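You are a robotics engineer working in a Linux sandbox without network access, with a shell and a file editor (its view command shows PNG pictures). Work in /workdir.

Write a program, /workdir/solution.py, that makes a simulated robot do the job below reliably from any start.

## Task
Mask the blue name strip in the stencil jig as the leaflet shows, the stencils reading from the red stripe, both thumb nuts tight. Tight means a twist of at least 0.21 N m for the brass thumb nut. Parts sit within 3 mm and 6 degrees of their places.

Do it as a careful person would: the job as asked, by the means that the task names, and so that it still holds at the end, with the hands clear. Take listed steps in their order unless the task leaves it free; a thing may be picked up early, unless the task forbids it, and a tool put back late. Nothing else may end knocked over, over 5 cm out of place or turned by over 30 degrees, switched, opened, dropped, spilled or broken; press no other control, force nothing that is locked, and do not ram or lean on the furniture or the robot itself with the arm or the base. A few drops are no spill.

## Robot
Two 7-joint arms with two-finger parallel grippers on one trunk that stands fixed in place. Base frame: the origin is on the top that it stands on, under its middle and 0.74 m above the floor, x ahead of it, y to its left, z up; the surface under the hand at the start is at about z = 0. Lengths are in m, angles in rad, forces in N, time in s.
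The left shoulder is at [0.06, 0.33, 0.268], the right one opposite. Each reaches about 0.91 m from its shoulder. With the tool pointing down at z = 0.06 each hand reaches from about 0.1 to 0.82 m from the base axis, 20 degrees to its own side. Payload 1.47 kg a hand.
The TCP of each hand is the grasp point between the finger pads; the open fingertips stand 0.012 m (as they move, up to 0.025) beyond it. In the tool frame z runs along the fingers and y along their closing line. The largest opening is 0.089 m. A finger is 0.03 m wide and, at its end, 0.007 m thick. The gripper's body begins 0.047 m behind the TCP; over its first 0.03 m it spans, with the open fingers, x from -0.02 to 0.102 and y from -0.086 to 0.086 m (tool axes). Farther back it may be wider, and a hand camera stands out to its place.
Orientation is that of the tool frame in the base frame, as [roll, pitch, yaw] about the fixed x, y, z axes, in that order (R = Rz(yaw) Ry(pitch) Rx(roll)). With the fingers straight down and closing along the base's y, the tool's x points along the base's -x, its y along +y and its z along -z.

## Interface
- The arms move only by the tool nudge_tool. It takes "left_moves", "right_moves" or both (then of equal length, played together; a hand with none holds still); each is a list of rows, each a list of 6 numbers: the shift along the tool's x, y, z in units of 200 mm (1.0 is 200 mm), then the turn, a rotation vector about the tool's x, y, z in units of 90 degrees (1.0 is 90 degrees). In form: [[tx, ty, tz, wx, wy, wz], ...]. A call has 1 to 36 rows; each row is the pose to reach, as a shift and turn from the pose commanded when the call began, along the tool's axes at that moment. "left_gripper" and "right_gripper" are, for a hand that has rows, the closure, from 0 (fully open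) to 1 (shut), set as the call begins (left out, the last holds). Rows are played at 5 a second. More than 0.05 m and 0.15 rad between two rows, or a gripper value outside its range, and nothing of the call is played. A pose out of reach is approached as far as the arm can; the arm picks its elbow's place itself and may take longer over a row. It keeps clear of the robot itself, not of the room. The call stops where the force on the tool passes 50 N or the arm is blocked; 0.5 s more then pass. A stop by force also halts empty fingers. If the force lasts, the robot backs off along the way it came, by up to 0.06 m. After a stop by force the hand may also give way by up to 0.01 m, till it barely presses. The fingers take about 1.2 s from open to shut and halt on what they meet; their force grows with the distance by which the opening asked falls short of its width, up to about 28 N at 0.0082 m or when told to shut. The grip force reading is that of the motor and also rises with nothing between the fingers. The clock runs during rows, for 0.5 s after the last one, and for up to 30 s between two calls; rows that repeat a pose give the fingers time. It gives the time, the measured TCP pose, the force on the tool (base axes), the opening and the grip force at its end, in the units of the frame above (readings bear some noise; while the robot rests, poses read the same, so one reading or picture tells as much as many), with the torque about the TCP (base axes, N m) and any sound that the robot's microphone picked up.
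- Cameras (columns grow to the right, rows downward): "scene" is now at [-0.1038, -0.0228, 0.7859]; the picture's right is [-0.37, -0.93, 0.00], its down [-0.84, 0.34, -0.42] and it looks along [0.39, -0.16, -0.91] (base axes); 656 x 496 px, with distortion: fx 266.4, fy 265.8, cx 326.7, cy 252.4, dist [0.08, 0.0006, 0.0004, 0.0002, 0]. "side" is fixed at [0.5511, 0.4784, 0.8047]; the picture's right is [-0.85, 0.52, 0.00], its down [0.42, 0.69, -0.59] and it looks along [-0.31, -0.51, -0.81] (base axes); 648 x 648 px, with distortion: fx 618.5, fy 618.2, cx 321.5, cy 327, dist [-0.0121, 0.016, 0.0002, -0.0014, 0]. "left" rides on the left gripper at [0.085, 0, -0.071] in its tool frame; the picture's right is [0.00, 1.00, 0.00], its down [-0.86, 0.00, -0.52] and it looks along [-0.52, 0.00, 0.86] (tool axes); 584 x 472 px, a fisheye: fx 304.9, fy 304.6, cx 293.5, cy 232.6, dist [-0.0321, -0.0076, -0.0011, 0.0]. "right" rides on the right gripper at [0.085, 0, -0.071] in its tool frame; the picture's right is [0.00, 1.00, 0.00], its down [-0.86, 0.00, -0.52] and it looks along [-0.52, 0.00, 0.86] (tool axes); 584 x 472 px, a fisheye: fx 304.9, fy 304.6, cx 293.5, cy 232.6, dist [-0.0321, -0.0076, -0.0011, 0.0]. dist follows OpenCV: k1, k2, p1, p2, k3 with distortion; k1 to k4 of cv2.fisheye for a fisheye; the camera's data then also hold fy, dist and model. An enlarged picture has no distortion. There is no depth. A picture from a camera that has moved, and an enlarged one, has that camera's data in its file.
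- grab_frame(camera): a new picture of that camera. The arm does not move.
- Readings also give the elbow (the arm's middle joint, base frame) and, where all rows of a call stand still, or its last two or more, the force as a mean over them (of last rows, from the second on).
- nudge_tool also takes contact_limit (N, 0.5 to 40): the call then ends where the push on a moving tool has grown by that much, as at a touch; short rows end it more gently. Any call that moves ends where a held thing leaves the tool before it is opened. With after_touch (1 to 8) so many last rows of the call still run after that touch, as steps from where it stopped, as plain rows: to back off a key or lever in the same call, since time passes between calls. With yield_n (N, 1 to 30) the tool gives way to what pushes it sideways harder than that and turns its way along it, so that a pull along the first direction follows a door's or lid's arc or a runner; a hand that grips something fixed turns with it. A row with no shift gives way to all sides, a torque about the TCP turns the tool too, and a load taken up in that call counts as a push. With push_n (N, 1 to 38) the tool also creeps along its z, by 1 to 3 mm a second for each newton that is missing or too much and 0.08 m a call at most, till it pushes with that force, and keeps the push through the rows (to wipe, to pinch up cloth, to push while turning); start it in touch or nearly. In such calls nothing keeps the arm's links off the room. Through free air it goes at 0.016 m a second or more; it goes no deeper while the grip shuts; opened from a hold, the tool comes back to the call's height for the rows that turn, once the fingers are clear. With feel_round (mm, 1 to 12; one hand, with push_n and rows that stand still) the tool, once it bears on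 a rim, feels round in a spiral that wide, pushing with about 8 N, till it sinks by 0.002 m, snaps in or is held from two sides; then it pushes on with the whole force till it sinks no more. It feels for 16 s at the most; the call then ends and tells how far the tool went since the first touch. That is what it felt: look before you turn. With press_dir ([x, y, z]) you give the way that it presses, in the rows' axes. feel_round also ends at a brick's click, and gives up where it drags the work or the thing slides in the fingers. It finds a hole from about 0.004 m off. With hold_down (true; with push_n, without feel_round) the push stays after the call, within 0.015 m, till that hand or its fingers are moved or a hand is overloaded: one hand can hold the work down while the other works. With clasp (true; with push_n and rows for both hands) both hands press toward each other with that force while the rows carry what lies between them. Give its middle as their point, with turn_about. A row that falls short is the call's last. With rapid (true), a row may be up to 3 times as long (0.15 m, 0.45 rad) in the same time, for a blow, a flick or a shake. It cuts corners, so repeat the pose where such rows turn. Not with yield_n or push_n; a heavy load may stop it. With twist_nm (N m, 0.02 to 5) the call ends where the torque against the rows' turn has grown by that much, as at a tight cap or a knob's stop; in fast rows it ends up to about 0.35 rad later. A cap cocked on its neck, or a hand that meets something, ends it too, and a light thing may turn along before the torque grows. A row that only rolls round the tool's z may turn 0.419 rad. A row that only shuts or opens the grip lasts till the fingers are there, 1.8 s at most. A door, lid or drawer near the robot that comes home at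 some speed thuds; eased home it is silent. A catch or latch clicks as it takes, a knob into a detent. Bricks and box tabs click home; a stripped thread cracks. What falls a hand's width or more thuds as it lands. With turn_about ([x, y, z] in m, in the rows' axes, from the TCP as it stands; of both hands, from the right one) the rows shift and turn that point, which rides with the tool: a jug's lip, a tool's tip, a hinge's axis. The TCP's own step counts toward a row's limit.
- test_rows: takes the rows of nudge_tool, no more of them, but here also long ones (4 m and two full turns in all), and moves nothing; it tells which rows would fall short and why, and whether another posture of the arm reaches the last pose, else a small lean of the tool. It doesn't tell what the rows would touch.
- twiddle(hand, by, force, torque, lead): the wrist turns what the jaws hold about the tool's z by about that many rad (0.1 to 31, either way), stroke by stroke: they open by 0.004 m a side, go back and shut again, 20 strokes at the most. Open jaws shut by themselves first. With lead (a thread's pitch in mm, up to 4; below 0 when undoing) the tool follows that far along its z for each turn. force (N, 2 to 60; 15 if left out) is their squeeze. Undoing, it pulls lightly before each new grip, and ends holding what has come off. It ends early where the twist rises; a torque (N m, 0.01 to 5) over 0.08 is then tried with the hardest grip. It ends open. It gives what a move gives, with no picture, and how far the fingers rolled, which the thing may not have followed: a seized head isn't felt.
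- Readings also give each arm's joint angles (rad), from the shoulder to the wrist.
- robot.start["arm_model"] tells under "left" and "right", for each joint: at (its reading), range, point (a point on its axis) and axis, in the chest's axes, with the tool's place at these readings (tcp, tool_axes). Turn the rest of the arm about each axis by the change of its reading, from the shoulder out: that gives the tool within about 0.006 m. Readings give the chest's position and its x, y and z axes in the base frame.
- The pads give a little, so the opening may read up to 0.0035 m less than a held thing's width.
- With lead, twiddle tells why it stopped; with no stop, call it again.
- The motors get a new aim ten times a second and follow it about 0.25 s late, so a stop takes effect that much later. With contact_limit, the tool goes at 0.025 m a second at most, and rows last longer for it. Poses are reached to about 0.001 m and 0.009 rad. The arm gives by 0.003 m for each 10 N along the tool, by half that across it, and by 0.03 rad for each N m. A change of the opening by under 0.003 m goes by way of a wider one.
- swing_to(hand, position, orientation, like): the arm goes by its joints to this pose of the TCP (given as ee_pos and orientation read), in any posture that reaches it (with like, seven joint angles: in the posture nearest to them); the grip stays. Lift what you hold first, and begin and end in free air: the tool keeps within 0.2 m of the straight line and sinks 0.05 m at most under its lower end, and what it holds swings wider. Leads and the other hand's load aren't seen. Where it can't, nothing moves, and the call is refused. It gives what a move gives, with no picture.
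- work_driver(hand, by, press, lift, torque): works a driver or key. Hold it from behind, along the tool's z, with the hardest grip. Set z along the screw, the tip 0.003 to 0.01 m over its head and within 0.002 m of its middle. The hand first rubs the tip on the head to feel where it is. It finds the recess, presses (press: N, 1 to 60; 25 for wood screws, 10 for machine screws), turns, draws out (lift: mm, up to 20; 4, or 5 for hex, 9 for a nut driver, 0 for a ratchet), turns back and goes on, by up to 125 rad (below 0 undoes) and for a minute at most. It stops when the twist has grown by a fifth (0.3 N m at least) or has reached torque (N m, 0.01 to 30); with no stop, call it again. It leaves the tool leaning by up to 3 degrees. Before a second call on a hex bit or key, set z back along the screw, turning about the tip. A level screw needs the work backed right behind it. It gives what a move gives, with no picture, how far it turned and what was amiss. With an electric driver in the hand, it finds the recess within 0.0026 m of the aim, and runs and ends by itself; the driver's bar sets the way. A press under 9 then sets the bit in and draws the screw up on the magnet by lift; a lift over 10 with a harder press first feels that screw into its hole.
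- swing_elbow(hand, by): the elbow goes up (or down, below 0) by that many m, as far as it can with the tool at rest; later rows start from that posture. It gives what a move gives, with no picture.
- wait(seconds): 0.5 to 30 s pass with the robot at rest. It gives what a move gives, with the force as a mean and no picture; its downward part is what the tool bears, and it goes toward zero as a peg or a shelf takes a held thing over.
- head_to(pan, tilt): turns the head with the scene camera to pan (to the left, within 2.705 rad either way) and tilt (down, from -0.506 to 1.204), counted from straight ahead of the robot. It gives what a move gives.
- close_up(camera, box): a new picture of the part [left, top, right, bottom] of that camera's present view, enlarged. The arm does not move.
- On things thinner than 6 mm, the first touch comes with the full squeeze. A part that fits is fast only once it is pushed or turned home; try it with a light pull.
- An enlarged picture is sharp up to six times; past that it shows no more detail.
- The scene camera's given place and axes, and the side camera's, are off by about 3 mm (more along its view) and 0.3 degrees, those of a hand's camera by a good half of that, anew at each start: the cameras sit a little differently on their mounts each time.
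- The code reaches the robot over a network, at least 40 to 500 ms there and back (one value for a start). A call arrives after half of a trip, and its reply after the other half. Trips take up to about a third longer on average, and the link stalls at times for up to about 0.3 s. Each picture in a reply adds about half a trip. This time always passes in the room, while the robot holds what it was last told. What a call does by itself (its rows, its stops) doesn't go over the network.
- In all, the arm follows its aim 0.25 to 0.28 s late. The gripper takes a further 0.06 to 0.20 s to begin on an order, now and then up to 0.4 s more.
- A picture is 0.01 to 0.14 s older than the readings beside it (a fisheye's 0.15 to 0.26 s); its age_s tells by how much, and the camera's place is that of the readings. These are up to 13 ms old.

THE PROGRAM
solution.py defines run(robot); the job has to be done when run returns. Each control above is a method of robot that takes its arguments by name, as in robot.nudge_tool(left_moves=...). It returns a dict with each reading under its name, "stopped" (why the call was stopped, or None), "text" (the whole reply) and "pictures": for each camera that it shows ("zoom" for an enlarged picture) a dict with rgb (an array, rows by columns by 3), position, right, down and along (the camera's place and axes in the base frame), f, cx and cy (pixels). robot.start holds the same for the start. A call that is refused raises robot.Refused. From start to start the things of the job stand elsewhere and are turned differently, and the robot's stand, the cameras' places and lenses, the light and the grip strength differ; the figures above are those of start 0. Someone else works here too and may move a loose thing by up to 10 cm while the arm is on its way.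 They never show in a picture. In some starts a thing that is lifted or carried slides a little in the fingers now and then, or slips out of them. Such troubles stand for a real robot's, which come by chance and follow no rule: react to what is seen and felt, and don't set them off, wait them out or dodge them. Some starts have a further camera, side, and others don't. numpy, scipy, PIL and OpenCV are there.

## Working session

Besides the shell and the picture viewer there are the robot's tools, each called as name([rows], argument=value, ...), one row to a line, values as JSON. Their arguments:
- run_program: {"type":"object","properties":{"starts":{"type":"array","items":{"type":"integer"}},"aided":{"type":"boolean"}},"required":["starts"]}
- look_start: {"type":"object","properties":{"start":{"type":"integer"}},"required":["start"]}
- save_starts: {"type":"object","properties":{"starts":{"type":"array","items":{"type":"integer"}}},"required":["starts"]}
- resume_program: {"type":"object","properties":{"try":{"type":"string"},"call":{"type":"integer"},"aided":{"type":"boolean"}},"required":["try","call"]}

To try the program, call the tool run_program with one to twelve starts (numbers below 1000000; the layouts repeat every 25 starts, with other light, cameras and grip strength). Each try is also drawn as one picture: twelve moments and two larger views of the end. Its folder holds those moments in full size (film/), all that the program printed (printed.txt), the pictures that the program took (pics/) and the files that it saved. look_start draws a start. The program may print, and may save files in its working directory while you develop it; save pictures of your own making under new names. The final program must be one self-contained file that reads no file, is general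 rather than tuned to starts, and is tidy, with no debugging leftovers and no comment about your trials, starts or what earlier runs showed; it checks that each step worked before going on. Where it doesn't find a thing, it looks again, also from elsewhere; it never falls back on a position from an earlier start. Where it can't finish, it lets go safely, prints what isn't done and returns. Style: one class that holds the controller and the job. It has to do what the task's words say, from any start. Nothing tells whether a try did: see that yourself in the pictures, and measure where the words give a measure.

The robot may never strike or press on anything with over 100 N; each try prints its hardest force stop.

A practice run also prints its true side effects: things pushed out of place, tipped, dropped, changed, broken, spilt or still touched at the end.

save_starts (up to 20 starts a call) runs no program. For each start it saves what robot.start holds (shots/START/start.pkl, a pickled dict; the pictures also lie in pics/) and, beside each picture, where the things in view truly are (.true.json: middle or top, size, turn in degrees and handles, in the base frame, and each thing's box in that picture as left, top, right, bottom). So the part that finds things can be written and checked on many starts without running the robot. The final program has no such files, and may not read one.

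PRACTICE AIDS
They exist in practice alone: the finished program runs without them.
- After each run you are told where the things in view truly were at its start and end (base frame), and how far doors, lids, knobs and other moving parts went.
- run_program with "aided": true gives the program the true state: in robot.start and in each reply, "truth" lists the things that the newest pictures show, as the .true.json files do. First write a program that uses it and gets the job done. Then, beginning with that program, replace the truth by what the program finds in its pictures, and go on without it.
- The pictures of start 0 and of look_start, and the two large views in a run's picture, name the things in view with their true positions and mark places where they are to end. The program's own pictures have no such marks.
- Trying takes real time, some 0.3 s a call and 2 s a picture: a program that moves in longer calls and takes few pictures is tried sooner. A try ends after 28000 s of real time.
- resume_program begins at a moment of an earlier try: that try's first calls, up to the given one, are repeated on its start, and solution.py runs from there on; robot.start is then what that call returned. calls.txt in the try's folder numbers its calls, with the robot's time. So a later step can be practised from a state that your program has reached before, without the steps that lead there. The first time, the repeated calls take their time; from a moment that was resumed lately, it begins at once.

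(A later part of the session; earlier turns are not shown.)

View /workdir/leaflets_all.png

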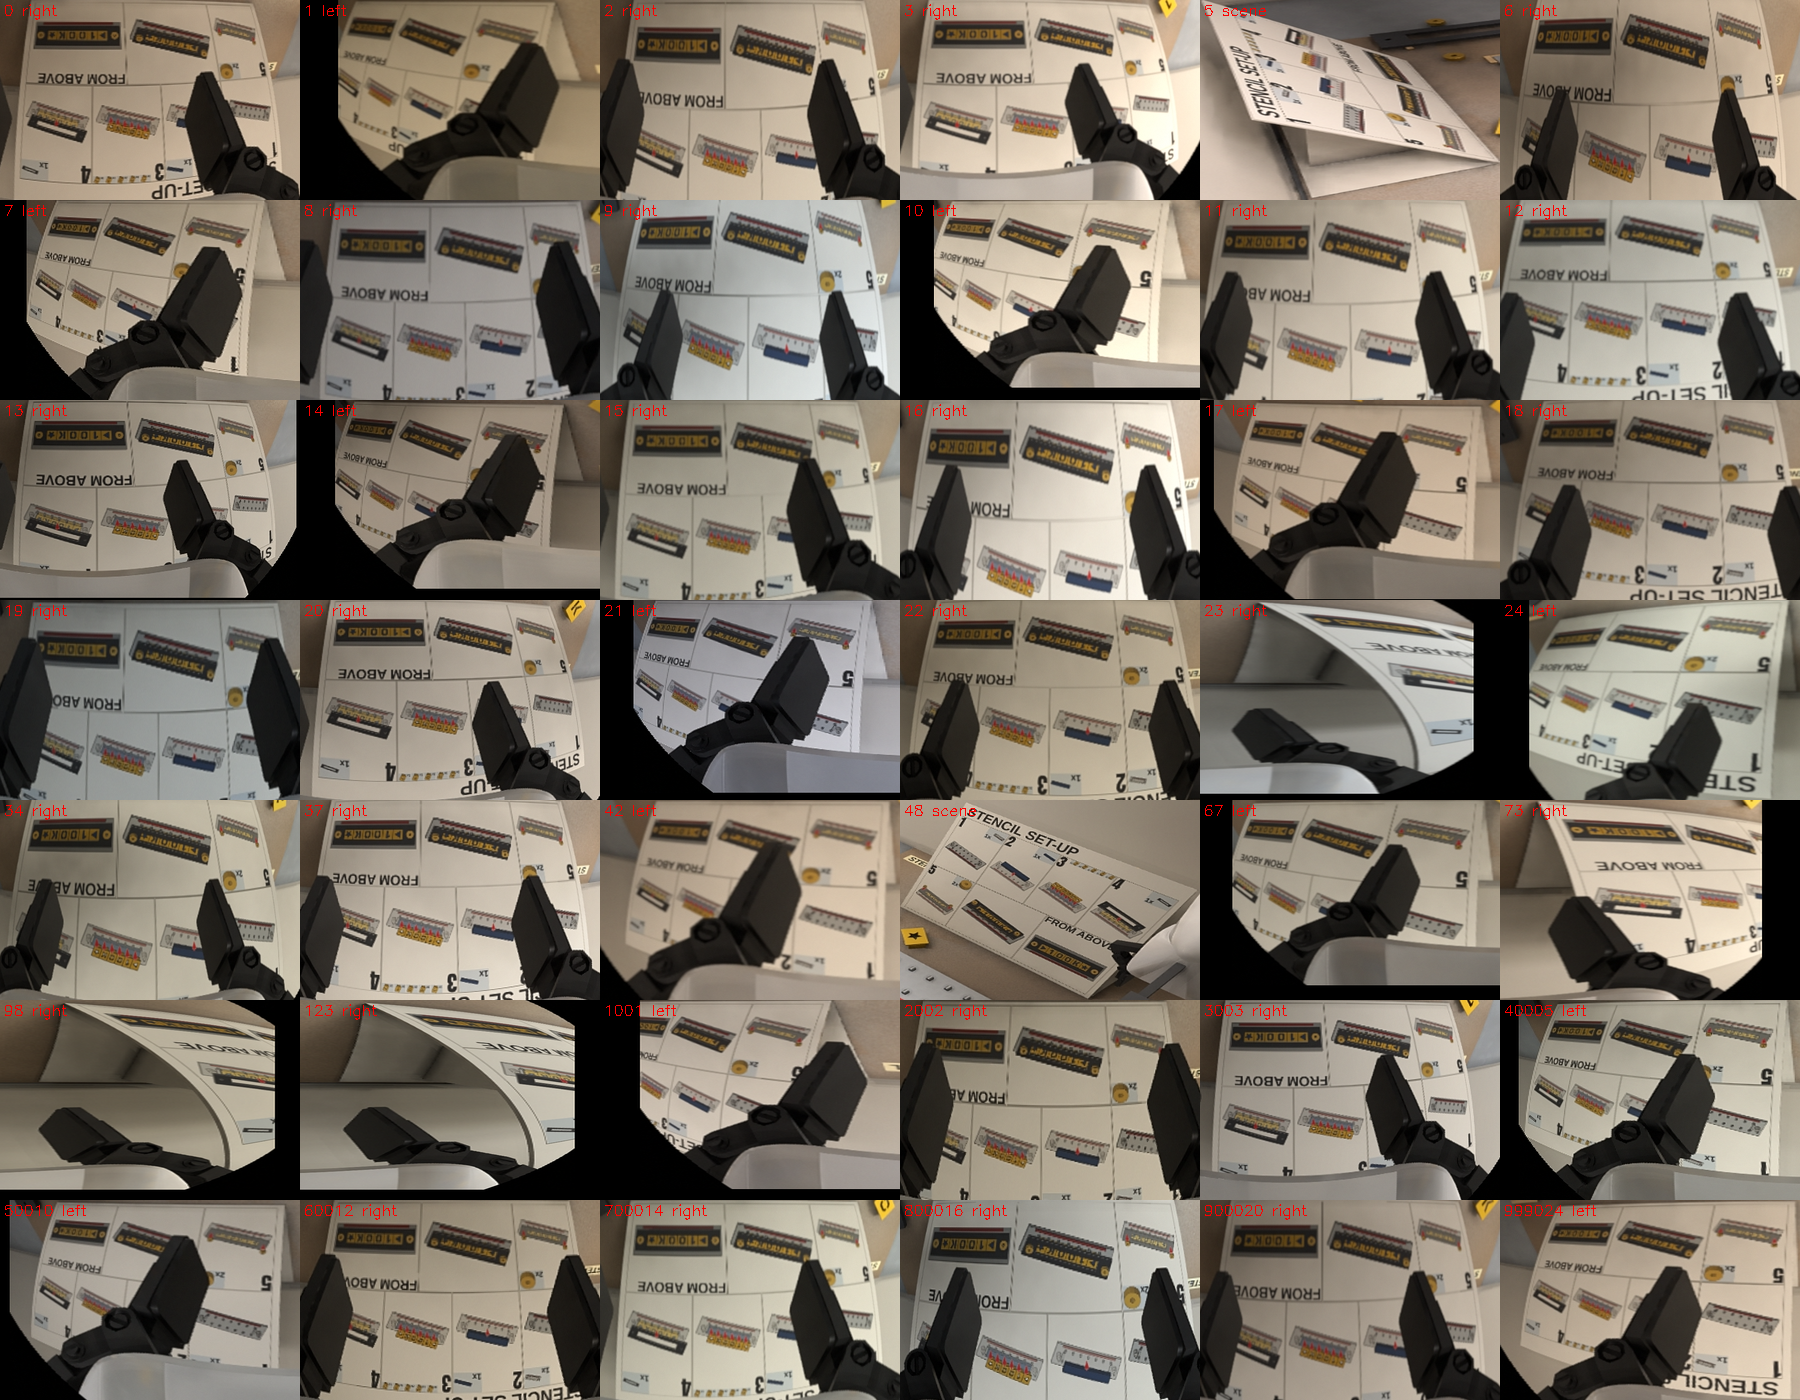

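View /workdir/runs/049_start223/film.png

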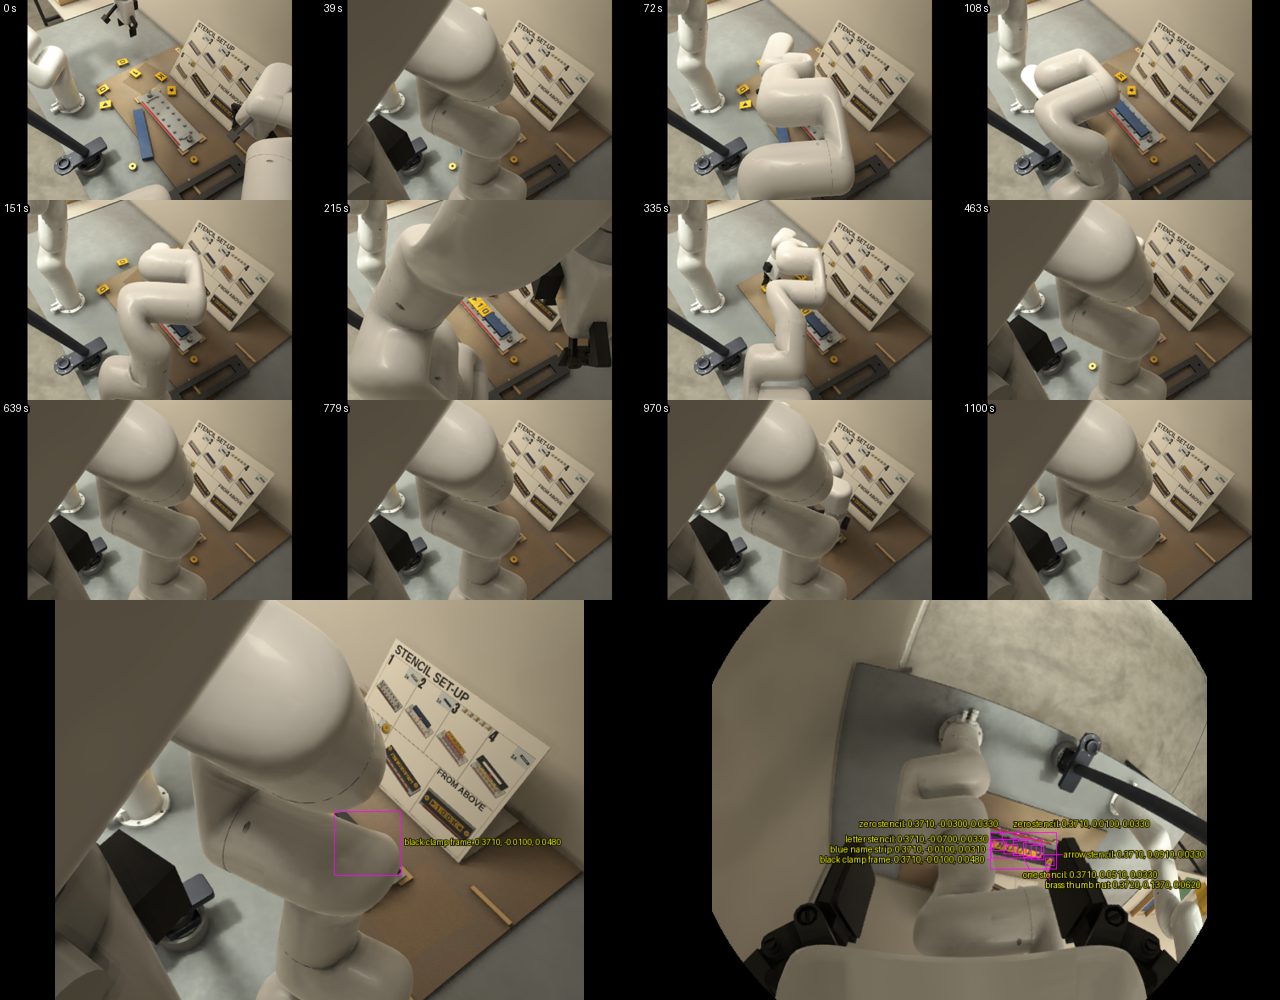

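run_program(starts=[231,232,233,234,235,236,237,238,239,240,241,242], aided=false)

```text
start 231: the program ran to its end; ended at 954 s after 422 calls; force stops 0; side effects: none; picture: runs/050_start231/film.png
truly, at the start (base frame, m): blue name strip middle [0.156, 0.009, 0.018], turned 125.0 degrees; arrow stencil middle [0.083, 0.184, 0.01], turned 94.0 degrees; one stencil middle [0.372, 0.247, 0.019], turned 17.0 degrees; zero stencil middle [0.414, 0.361, 0.01], turned -113.0 degrees; zero stencil middle [0.211, 0.272, 0.019], turned -128.0 degrees; letter stencil middle [0.447, 0.19, 0.019], turned 107.0 degrees; star stencil middle [0.285, 0.349, 0.01], turned -100.0 degrees; black clamp frame middle [0.296, -0.453, 0.013], turned 85.0 degrees; brass thumb nut middle [0.405, -0.397, 0.018], turned -35.0 degrees; brass thumb nut middle [0.141, -0.148, 0.015], turned -85.0 degrees; stencil leaflet middle [0.586, -0.06, 0.142], turned -90.0 degrees; stencil jig middle [0.322, -0.06, 0.036], turned -90.0 degrees; stencil work board middle [0.422, -0.06, 0.009], turned -90.0 degrees
truly, at the end (base frame, m): blue name strip middle [0.322, -0.059, 0.031], turned -90.0 degrees; arrow stencil middle [0.321, 0.041, 0.033], turned -90.0 degrees; one stencil middle [0.321, 0.001, 0.033], turned -90.0 degrees; zero stencil middle [0.322, -0.039, 0.033], turned 90.0 degrees; zero stencil middle [0.322, -0.079, 0.033], turned -90.0 degrees; letter stencil middle [0.322, -0.119, 0.033], turned -90.0 degrees; star stencil middle [0.322, -0.159, 0.033], turned -90.0 degrees; black clamp frame middle [0.322, -0.059, 0.048], turned -90.0 degrees; brass thumb nut middle [0.322, 0.087, 0.062], turned -159.0 degrees; brass thumb nut middle [0.322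, -0.205, 0.062], turned 53.0 degrees

start 232: the program ran to its end; ended at 977 s after 435 calls; force stops 0; side effects: none; picture: runs/050_start232/film.png
truly, at the start (base frame, m): blue name strip middle [0.252, -0.11, 0.019], turned -90.0 degrees; arrow stencil middle [0.531, 0.252, 0.019], turned 86.0 degrees; one stencil middle [0.197, 0.166, 0.015], turned 143.0 degrees; zero stencil middle [0.452, 0.253, 0.015], turned -4.0 degrees; zero stencil middle [0.468, 0.044, 0.019], turned 171.0 degrees; letter stencil middle [0.462, 0.17, 0.019], turned -14.0 degrees; star stencil middle [0.366, 0.275, 0.015], turned 120.0 degrees; black clamp frame middle [0.239, -0.433, 0.02], turned -1.0 degrees; brass thumb nut middle [0.135, -0.198, 0.009], turned -113.0 degrees; brass thumb nut middle [0.477, -0.03, 0.018], turned 16.0 degrees; stencil jig middle [0.372, -0.11, 0.036], turned -90.0 degrees; stencil leaflet middle [0.636, -0.11, 0.142], turned -90.0 degrees; stencil work board middle [0.472, -0.11, 0.009], turned -90.0 degrees
truly, at the end (base frame, m): blue name strip middle [0.372, -0.11, 0.031], turned -90.0 degrees; arrow stencil middle [0.372, -0.009, 0.033], turned -90.0 degrees; one stencil middle [0.372, -0.049, 0.033], turned -90.0 degrees; zero stencil middle [0.372, -0.13, 0.033], turned -90.0 degrees; zero stencil middle [0.372, -0.089, 0.033], turned -90.0 degrees; letter stencil middle [0.372, -0.17, 0.033], turned -90.0 degrees; star stencil middle [0.372, -0.209, 0.033], turned -90.0 degrees; black clamp frame middle [0.372, -0.11, 0.048], turned 90.0 degrees; brass thumb nut middle [0.372, -0.255, 0.062], turned 111.0 degrees; brass thumb nut middle [0.373, 0.037, 0.062], turned -6.0 degrees

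start 233: the program ran to its end; ended at 824 s after 341 calls; force stops 0; side effects: none; picture: runs/050_start233/film.png
truly, at the start (base frame, m): blue name strip middle [0.188, -0.101, 0.016], turned 70.0 degrees; arrow stencil middle [0.469, 0.02, 0.019], turned -23.0 degrees; one stencil middle [0.406, 0.334, 0.01], turned -13.0 degrees; zero stencil middle [0.317, 0.316, 0.01], turned 119.0 degrees; zero stencil middle [0.136, 0.097, 0.01], turned 31.0 degrees; letter stencil middle [0.547, 0.153, 0.019], turned -117.0 degrees; star stencil middle [0.466, 0.192, 0.019], turned -95.0 degrees; black clamp frame middle [0.409, -0.507, 0.013], turned -108.0 degrees; brass thumb nut middle [0.258, -0.265, 0.018], turned 142.0 degrees; brass thumb nut middle [0.463, -0.113, 0.018], turned -108.0 degrees; stencil leaflet middle [0.636, -0.11, 0.142], turned -90.0 degrees; stencil jig middle [0.372, -0.11, 0.036], turned -90.0 degrees; stencil work board middle [0.472, -0.11, 0.009], turned -90.0 degrees
truly, at the end (base frame, m): blue name strip middle [0.372, -0.109, 0.031], turned 90.0 degrees; arrow stencil middle [0.372, -0.009, 0.033], turned -90.0 degrees; one stencil middle [0.372, -0.049, 0.033], turned -90.0 degrees; zero stencil middle [0.372, -0.089, 0.033], turned 90.0 degrees; zero stencil middle [0.372, -0.129, 0.033], turned 90.0 degrees; letter stencil middle [0.372, -0.169, 0.033], turned -90.0 degrees; star stencil middle [0.372, -0.209, 0.033], turned -90.0 degrees; black clamp frame middle [0.372, -0.11, 0.048], turned 90.0 degrees; brass thumb nut middle [0.372, 0.037, 0.062], turned 118.0 degrees; brass thumb nut middle [0.373, -0.255, 0.062], turned 145.0 degrees

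start 234: the program ran to its end; ended at 936 s after 363 calls; force stops 0; side effects: none; picture: runs/050_start234/film.png
truly, at the start (base frame, m): blue name strip middle [0.202, 0.04, 0.019], turned -90.0 degrees; arrow stencil middle [0.35, 0.273, 0.019], turned -131.0 degrees; one stencil middle [0.445, 0.429, 0.017], turned 89.0 degrees; zero stencil middle [0.141, 0.206, 0.015], turned -38.0 degrees; zero stencil middle [0.357, 0.369, 0.019], turned -87.0 degrees; letter stencil middle [0.469, 0.312, 0.019], turned 108.0 degrees; star stencil middle [0.342, 0.459, 0.01], turned -89.0 degrees; black clamp frame middle [0.342, -0.275, 0.022], turned 0.0 degrees; brass thumb nut middle [0.455, -0.073, 0.018], turned -91.0 degrees; brass thumb nut middle [0.087, -0.052, 0.009], turned 167.0 degrees; stencil leaflet middle [0.586, 0.04, 0.142], turned -90.0 degrees; stencil jig middle [0.322, 0.04, 0.036], turned -90.0 degrees; stencil work board middle [0.422, 0.04, 0.009], turned -90.0 degrees
truly, at the end (base frame, m): blue name strip middle [0.323, 0.04, 0.031], turned -90.0 degrees; arrow stencil middle [0.324, 0.139, 0.033], turned -90.0 degrees; one stencil middle [0.323, 0.1, 0.033], turned -90.0 degrees; zero stencil middle [0.323, 0.02, 0.033], turned 90.0 degrees; zero stencil middle [0.323, 0.06, 0.033], turned -90.0 degrees; letter stencil middle [0.323, -0.02, 0.033], turned -90.0 degrees; star stencil middle [0.323, -0.061, 0.033], turned -90.0 degrees; black clamp frame middle [0.323, 0.04, 0.048], turned -90.0 degrees; brass thumb nut middle [0.323, 0.186, 0.062], turned -155.0 degrees; brass thumb nut middle [0.322, -0.106, 0.062], turned -128.0 degrees

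start 235: the program ran to its end; ended at 1042 s after 401 calls; force stops 0; side effects: none; picture: runs/050_start235/film.png
truly, at the start (base frame, m): blue name strip middle [0.268, -0.013, 0.019], turned 93.0 degrees; arrow stencil middle [0.332, 0.372, 0.015], turned 67.0 degrees; one stencil middle [0.177, -0.063, 0.01], turned 138.0 degrees; zero stencil middle [0.355, 0.221, 0.019], turned -58.0 degrees; zero stencil middle [0.544, 0.27, 0.019], turned -34.0 degrees; letter stencil middle [0.473, 0.188, 0.019], turned -54.0 degrees; star stencil middle [0.27, 0.267, 0.019], turned 179.0 degrees; black clamp frame middle [0.392, -0.325, 0.022], turned 0.0 degrees; brass thumb nut middle [0.362, -0.244, 0.018], turned 97.0 degrees; brass thumb nut middle [0.502, -0.154, 0.018], turned 113.0 degrees; stencil leaflet middle [0.636, -0.01, 0.142], turned -90.0 degrees; stencil jig middle [0.372, -0.01, 0.036], turned -90.0 degrees; stencil work board middle [0.472, -0.01, 0.009], turned -90.0 degrees
truly, at the end (base frame, m): blue name strip middle [0.372, -0.01, 0.031], turned 90.0 degrees; arrow stencil middle [0.372, 0.09, 0.033], turned -90.0 degrees; one stencil middle [0.373, 0.05, 0.033], turned -90.0 degrees; zero stencil middle [0.372, 0.011, 0.033], turned -90.0 degrees; zero stencil middle [0.372, -0.029, 0.033], turned 90.0 degrees; letter stencil middle [0.372, -0.07, 0.033], turned -90.0 degrees; star stencil middle [0.373, -0.11, 0.033], turned -90.0 degrees; black clamp frame middle [0.372, -0.009, 0.048], turned 90.0 degrees; brass thumb nut middle [0.372, -0.156, 0.062], turned 25.0 degrees; brass thumb nut middle [0.373, 0.136, 0.062], turned 80.0 degrees

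start 236: the program ran to its end; ended at 942 s after 375 calls; force stops 0; side effects: none; picture: runs/050_start236/film.png
truly, at the start (base frame, m): blue name strip middle [0.252, -0.01, 0.019], turned -90.0 degrees; arrow stencil middle [0.19, 0.041, 0.014], turned 179.0 degrees; one stencil middle [0.489, 0.292, 0.019], turned -64.0 degrees; zero stencil middle [0.082, 0.089, 0.01], turned -62.0 degrees; zero stencil middle [0.351, 0.383, 0.015], turned 151.0 degrees; letter stencil middle [0.484, 0.038, 0.019], turned -122.0 degrees; star stencil middle [0.266, 0.37, 0.015], turned -76.0 degrees; black clamp frame middle [0.335, -0.336, 0.02], turned 168.0 degrees; brass thumb nut middle [0.24, -0.183, 0.018], turned -25.0 degrees; brass thumb nut middle [0.126, -0.096, 0.009], turned -21.0 degrees; stencil leaflet middle [0.636, -0.01, 0.142], turned -90.0 degrees; stencil work board middle [0.472, -0.01, 0.009], turned -90.0 degrees; stencil jig middle [0.372, -0.01, 0.036], turned -90.0 degrees
truly, at the end (base frame, m): blue name strip middle [0.372, -0.01, 0.031], turned 90.0 degrees; arrow stencil middle [0.371, 0.09, 0.033], turned -90.0 degrees; one stencil middle [0.372, 0.049, 0.033], turned -90.0 degrees; zero stencil middle [0.372, -0.03, 0.033], turned -90.0 degrees; zero stencil middle [0.372, 0.009, 0.033], turned 90.0 degrees; letter stencil middle [0.373, -0.07, 0.033], turned -90.0 degrees; star stencil middle [0.373, -0.111, 0.033], turned -90.0 degrees; black clamp frame middle [0.372, -0.011, 0.048], turned -90.0 degrees; brass thumb nut middle [0.372, 0.136, 0.062], turned 25.0 degrees; brass thumb nut middle [0.373, -0.156, 0.062], turned -36.0 degrees

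start 237: the program ran to its end; ended at 818 s after 302 calls; force stops 0; side effects: none; picture: runs/050_start237/film.png
truly, at the start (base frame, m): blue name strip middle [0.233, 0.117, 0.019], turned -74.0 degrees; arrow stencil middle [0.226, 0.458, 0.01], turned 22.0 degrees; one stencil middle [0.487, 0.404, 0.015], turned 0.0 degrees; zero stencil middle [0.41, 0.328, 0.019], turned -45.0 degrees; zero stencil middle [0.217, 0.328, 0.019], turned 144.0 degrees; letter stencil middle [0.412, 0.427, 0.015], turned 106.0 degrees; star stencil middle [0.335, 0.426, 0.015], turned -169.0 degrees; black clamp frame middle [0.353, -0.337, 0.016], turned -14.0 degrees; brass thumb nut middle [0.486, -0.074, 0.018], turned 42.0 degrees; brass thumb nut middle [0.265, -0.052, 0.018], turned -47.0 degrees; stencil leaflet middle [0.636, 0.04, 0.142], turned -90.0 degrees; stencil work board middle [0.472, 0.04, 0.009], turned -90.0 degrees; stencil jig middle [0.372, 0.04, 0.036], turned -90.0 degrees
truly, at the end (base frame, m): blue name strip middle [0.371, 0.039, 0.031], turned -90.0 degrees; arrow stencil middle [0.372, 0.139, 0.033], turned -90.0 degrees; one stencil middle [0.372, 0.099, 0.033], turned -90.0 degrees; zero stencil middle [0.371, 0.059, 0.033], turned -90.0 degrees; zero stencil middle [0.372, 0.02, 0.033], turned -90.0 degrees; letter stencil middle [0.371, -0.021, 0.033], turned -90.0 degrees; star stencil middle [0.371, -0.061, 0.033], turned -90.0 degrees; black clamp frame middle [0.371, 0.039, 0.048], turned 90.0 degrees; brass thumb nut middle [0.372, 0.185, 0.062], turned 23.0 degrees; brass thumb nut middle [0.372, -0.107, 0.062], turned -66.0 degrees

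start 238: the program ran to its end; ended at 982 s after 394 calls; force stops 0; side effects: none; picture: runs/050_start238/film.png
truly, at the start (base frame, m): blue name strip middle [0.168, -0.026, 0.019], turned -118.0 degrees; arrow stencil middle [0.044, 0.213, 0.01], turned 175.0 degrees; one stencil middle [0.428, 0.221, 0.019], turned 101.0 degrees; zero stencil middle [0.325, 0.301, 0.019], turned -80.0 degrees; zero stencil middle [0.283, 0.211, 0.019], turned 57.0 degrees; letter stencil middle [0.175, 0.147, 0.019], turned -4.0 degrees; star stencil middle [0.431, 0.097, 0.019], turned 12.0 degrees; black clamp frame middle [0.338, -0.451, 0.016], turned -12.0 degrees; brass thumb nut middle [0.457, -0.292, 0.018], turned -67.0 degrees; brass thumb nut middle [0.141, -0.27, 0.015], turned -85.0 degrees; stencil leaflet middle [0.586, -0.06, 0.142], turned -90.0 degrees; stencil work board middle [0.422, -0.06, 0.009], turned -90.0 degrees; stencil jig middle [0.322, -0.06, 0.036], turned -90.0 degrees
truly, at the end (base frame, m): blue name strip middle [0.321, -0.06, 0.031], turned -90.0 degrees; arrow stencil middle [0.322, 0.041, 0.033], turned -90.0 degrees; one stencil middle [0.321, 0.001, 0.033], turned -90.0 degrees; zero stencil middle [0.321, -0.039, 0.033], turned -90.0 degrees; zero stencil middle [0.321, -0.079, 0.033], turned 90.0 degrees; letter stencil middle [0.321, -0.12, 0.033], turned -90.0 degrees; star stencil middle [0.321, -0.16, 0.033], turned -90.0 degrees; black clamp frame middle [0.322, -0.059, 0.048], turned 90.0 degrees; brass thumb nut middle [0.323, 0.087, 0.062], turned -96.0 degrees; brass thumb nut middle [0.322, -0.205, 0.062], turned 56.0 degrees

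start 239: the program ran to its end; ended at 900 s after 326 calls; force stops 0; side effects: none; picture: runs/050_start239/film.png
truly, at the start (base frame, m): blue name strip middle [0.216, -0.086, 0.019], turned 95.0 degrees; arrow stencil middle [0.144, 0.201, 0.01], turned -127.0 degrees; one stencil middle [0.197, 0.108, 0.015], turned -78.0 degrees; zero stencil middle [0.536, 0.166, 0.019], turned -44.0 degrees; zero stencil middle [0.356, 0.214, 0.019], turned -131.0 degrees; letter stencil middle [0.403, 0.337, 0.01], turned 39.0 degrees; star stencil middle [0.436, 0.161, 0.019], turned -107.0 degrees; black clamp frame middle [0.417, -0.46, 0.019], turned 25.0 degrees; brass thumb nut middle [0.221, -0.304, 0.018], turned -13.0 degrees; brass thumb nut middle [0.484, -0.148, 0.018], turned -123.0 degrees; stencil jig middle [0.372, -0.11, 0.036], turned -90.0 degrees; stencil work board middle [0.472, -0.11, 0.009], turned -90.0 degrees; stencil leaflet middle [0.636, -0.11, 0.142], turned -90.0 degrees
truly, at the end (base frame, m): blue name strip middle [0.372, -0.111, 0.031], turned 90.0 degrees; arrow stencil middle [0.372, -0.01, 0.033], turned -90.0 degrees; one stencil middle [0.372, -0.05, 0.033], turned -90.0 degrees; zero stencil middle [0.372, -0.13, 0.033], turned -90.0 degrees; zero stencil middle [0.372, -0.09, 0.033], turned -90.0 degrees; letter stencil middle [0.373, -0.171, 0.033], turned -90.0 degrees; star stencil middle [0.373, -0.211, 0.033], turned -90.0 degrees; black clamp frame middle [0.372, -0.111, 0.048], turned 90.0 degrees; brass thumb nut middle [0.372, -0.256, 0.062], turned 54.0 degrees; brass thumb nut middle [0.373, 0.036, 0.062], turned -170.0 degrees

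start 240: the program ran to its end; ended at 949 s after 406 calls; force stops 0; side effects: none; picture: runs/050_start240/film.png
truly, at the start (base frame, m): blue name strip middle [0.252, -0.11, 0.019], turned -90.0 degrees; arrow stencil middle [0.377, 0.178, 0.019], turned -73.0 degrees; one stencil middle [0.486, 0.088, 0.019], turned -62.0 degrees; zero stencil middle [0.495, -0.024, 0.019], turned -178.0 degrees; zero stencil middle [0.412, 0.286, 0.015], turned -21.0 degrees; letter stencil middle [0.189, -0.009, 0.015], turned -27.0 degrees; star stencil middle [0.202, 0.222, 0.015], turned -75.0 degrees; black clamp frame middle [0.337, -0.455, 0.019], turned 8.0 degrees; brass thumb nut middle [0.36, -0.322, 0.018], turned 120.0 degrees; brass thumb nut middle [0.21, -0.279, 0.018], turned 125.0 degrees; stencil jig middle [0.372, -0.11, 0.036], turned -90.0 degrees; stencil work board middle [0.472, -0.11, 0.009], turned -90.0 degrees; stencil leaflet middle [0.636, -0.11, 0.142], turned -90.0 degrees
truly, at the end (base frame, m): blue name strip middle [0.373, -0.11, 0.031], turned -90.0 degrees; arrow stencil middle [0.373, -0.01, 0.033], turned -90.0 degrees; one stencil middle [0.373, -0.049, 0.033], turned -90.0 degrees; zero stencil middle [0.373, -0.129, 0.033], turned -90.0 degrees; zero stencil middle [0.372, -0.089, 0.033], turned -90.0 degrees; letter stencil middle [0.373, -0.169, 0.033], turned -90.0 degrees; star stencil middle [0.373, -0.209, 0.033], turned -90.0 degrees; black clamp frame middle [0.373, -0.11, 0.048], turned 90.0 degrees; brass thumb nut middle [0.373, 0.037, 0.062], turned 112.0 degrees; brass thumb nut middle [0.372, -0.255, 0.062], turned -156.0 degrees

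start 241: the program ran to its end; ended at 876 s after 353 calls; force stops 0; side effects: none; picture: runs/050_start241/film.png
truly, at the start (base frame, m): blue name strip middle [0.185, 0.054, 0.016], turned -111.0 degrees; arrow stencil middle [0.325, 0.268, 0.019], turned 86.0 degrees; one stencil middle [0.404, 0.342, 0.019], turned -61.0 degrees; zero stencil middle [0.07, 0.172, 0.01], turned 144.0 degrees; zero stencil middle [0.315, 0.336, 0.019], turned -48.0 degrees; letter stencil middle [0.47, 0.125, 0.019], turned 100.0 degrees; star stencil middle [0.531, 0.343, 0.019], turned 81.0 degrees; black clamp frame middle [0.417, -0.354, 0.022], turned -174.0 degrees; brass thumb nut middle [0.092, -0.206, 0.009], turned 27.0 degrees; brass thumb nut middle [0.284, -0.199, 0.018], turned -157.0 degrees; stencil jig middle [0.372, -0.01, 0.036], turned -90.0 degrees; stencil work board middle [0.472, -0.01, 0.009], turned -90.0 degrees; stencil leaflet middle [0.636, -0.01, 0.142], turned -90.0 degrees
truly, at the end (base frame, m): blue name strip middle [0.373, -0.009, 0.031], turned -90.0 degrees; arrow stencil middle [0.373, 0.091, 0.033], turned -90.0 degrees; one stencil middle [0.374, 0.05, 0.033], turned -90.0 degrees; zero stencil middle [0.373, -0.029, 0.033], turned 90.0 degrees; zero stencil middle [0.373, 0.011, 0.033], turned -90.0 degrees; letter stencil middle [0.373, -0.07, 0.033], turned -90.0 degrees; star stencil middle [0.373, -0.11, 0.033], turned -90.0 degrees; black clamp frame middle [0.373, -0.011, 0.048], turned -90.0 degrees; brass thumb nut middle [0.373, -0.156, 0.062], turned -95.0 degrees; brass thumb nut middle [0.373, 0.136, 0.062], turned -92.0 degrees

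start 242: the program ran to its end; ended at 1044 s after 392 calls; force stops 0; side effects: none; picture: runs/050_start242/film.png
truly, at the start (base frame, m): blue name strip middle [0.23, -0.234, 0.019], turned 108.0 degrees; arrow stencil middle [0.351, 0.056, 0.015], turned -138.0 degrees; one stencil middle [0.203, 0.048, 0.015], turned -89.0 degrees; zero stencil middle [0.524, -0.054, 0.019], turned 45.0 degrees; zero stencil middle [0.045, -0.148, 0.01], turned 79.0 degrees; letter stencil middle [0.495, -0.28, 0.019], turned -21.0 degrees; star stencil middle [0.461, 0.038, 0.019], turned -104.0 degrees; black clamp frame middle [0.277, -0.617, 0.022], turned -3.0 degrees; brass thumb nut middle [0.209, -0.409, 0.018], turned 75.0 degrees; brass thumb nut middle [0.268, -0.426, 0.018], turned -64.0 degrees; stencil leaflet middle [0.636, -0.31, 0.142], turned -90.0 degrees; stencil work board middle [0.472, -0.31, 0.009], turned -90.0 degrees; stencil jig middle [0.372, -0.31, 0.036], turned -90.0 degrees
truly, at the end (base frame, m): blue name strip middle [0.372, -0.309, 0.031], turned -90.0 degrees; arrow stencil middle [0.372, -0.209, 0.033], turned -90.0 degrees; one stencil middle [0.372, -0.25, 0.033], turned -90.0 degrees; zero stencil middle [0.372, -0.289, 0.033], turned 90.0 degrees; zero stencil middle [0.372, -0.329, 0.033], turned -90.0 degrees; letter stencil middle [0.372, -0.369, 0.033], turned -90.0 degrees; star stencil middle [0.372, -0.409, 0.033], turned -90.0 degrees; black clamp frame middle [0.372, -0.31, 0.048], turned 90.0 degrees; brass thumb nut middle [0.372, -0.455, 0.062], turned -20.0 degrees; brass thumb nut middle [0.371, -0.163, 0.062], turned -65.0 degrees
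```

```bash
cd /workdir && md5sum solution.py && cat runs/050_start*/printed.txt | wc -c && ls runs/050_start231 && sed -n '1,6p;200,206p' runs/050_start231/calls.txt | cut -c1-260; for d in runs/049_start* runs/050_start*; do echo "$d left=$(grep -ci 'left the tool' $d/calls.txt) thud=$(grep -ci 'thud' $d/calls.txt) crack=$(grep -ci 'crack' $d/calls.txt) refused=$(grep -ci 'refus' $d/calls.txt)"; done; grep -n "open(\|pickle\|truth\|import " solution.py
```

```text
c94e15f50b105e913e1b9674577b00b1  solution.py
0
calls.txt
film
film.png
pics
printed.txt
solution.py
1 4.5 s swing_to
2 7.3 s swing_to
3 8.4 s swing_to
4 8.8 s grab_frame
5 13.9 s swing_to
6 14.3 s grab_frame
200 328.2 s nudge_tool
201 331.8 s nudge_tool
202 332.8 s wait
203 334.2 s nudge_tool
204 335.6 s nudge_tool
205 336.8 s nudge_tool
206 337.1 s close_up
runs/049_start219 left=0 thud=0 crack=0 refused=0
runs/049_start220 left=0 thud=0 crack=0 refused=0
runs/049_start221 left=0 thud=0 crack=0 refused=0
runs/049_start222 left=0 thud=0 crack=0 refused=0
runs/049_start223 left=0 thud=0 crack=0 refused=0
runs/049_start224 left=0 thud=0 crack=0 refused=0
runs/049_start225 left=0 thud=0 crack=0 refused=0
runs/049_start226 left=0 thud=0 crack=0 refused=0
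runs/049_start227 left=0 thud=0 crack=0 refused=0
runs/049_start228 left=0 thud=0 crack=0 refused=0
runs/049_start229 left=0 thud=0 crack=0 refused=0
runs/049_start230 left=0 thud=0 crack=0 refused=0
runs/050_start231 left=0 thud=0 crack=0 refused=0
runs/050_start232 left=0 thud=0 crack=0 refused=0
runs/050_start233 left=0 thud=0 crack=0 refused=0
runs/050_start234 left=0 thud=0 crack=0 refused=0
runs/050_start235 left=0 thud=0 crack=0 refused=0
runs/050_start236 left=0 thud=0 crack=0 refused=0
runs/050_start237 left=0 thud=0 crack=0 refused=0
runs/050_start238 left=0 thud=0 crack=0 refused=0
runs/050_start239 left=0 thud=0 crack=0 refused=0
runs/050_start240 left=0 thud=0 crack=0 refused=0
runs/050_start241 left=0 thud=0 crack=0 refused=0
runs/050_start242 left=0 thud=0 crack=0 refused=0
10:import itertools
11:import time
12:from collections import Counter
14:import cv2
15:import numpy as np
16:from scipy.sparse.csgraph import dijkstra
17:from scipy.spatial.transform import Rotation
```

```bash
cd /workdir && for d in runs/048_start*; do echo "$d left=$(grep -c 'left the tool' $d/log.txt) $(grep 'attempt' $d/log.txt | grep -v ' ok' | awk '{print $4}' | tr '\n' ' ') | $(grep FAILED $d/log.txt | awk '{print $3}' | tr '\n' ' ')"; done; diff <(grep -v 'self\.dbg(' runs/048_start317/solution.py | head -1590) <(head -1590 solution.py) && echo same code; cmp solution.py runs/050_start242/solution.py && cmp solution.py runs/049_start219/solution.py && echo final is the tried one
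```

```text
runs/048_start212 left=2 strip star  | lift travel bring 
runs/048_start213 left=0 arrow  | grasp travel bring 
runs/048_start214 left=0 arrow  | grasp 
runs/048_start215 left=0  | 
runs/048_start216 left=1 zero  | travel bring 
runs/048_start217 left=0  | 
runs/048_start218 left=0 arrow  | grasp 
runs/048_start313 left=2 nut nut  | lift travel travel bring 
runs/048_start316 left=0  | insert insert 
runs/048_start317 left=0 zero  | grasp 
runs/048_start318 left=0 arrow star  | grasp insert 
runs/048_start320 left=0  | 
same code
final is the tried one
```

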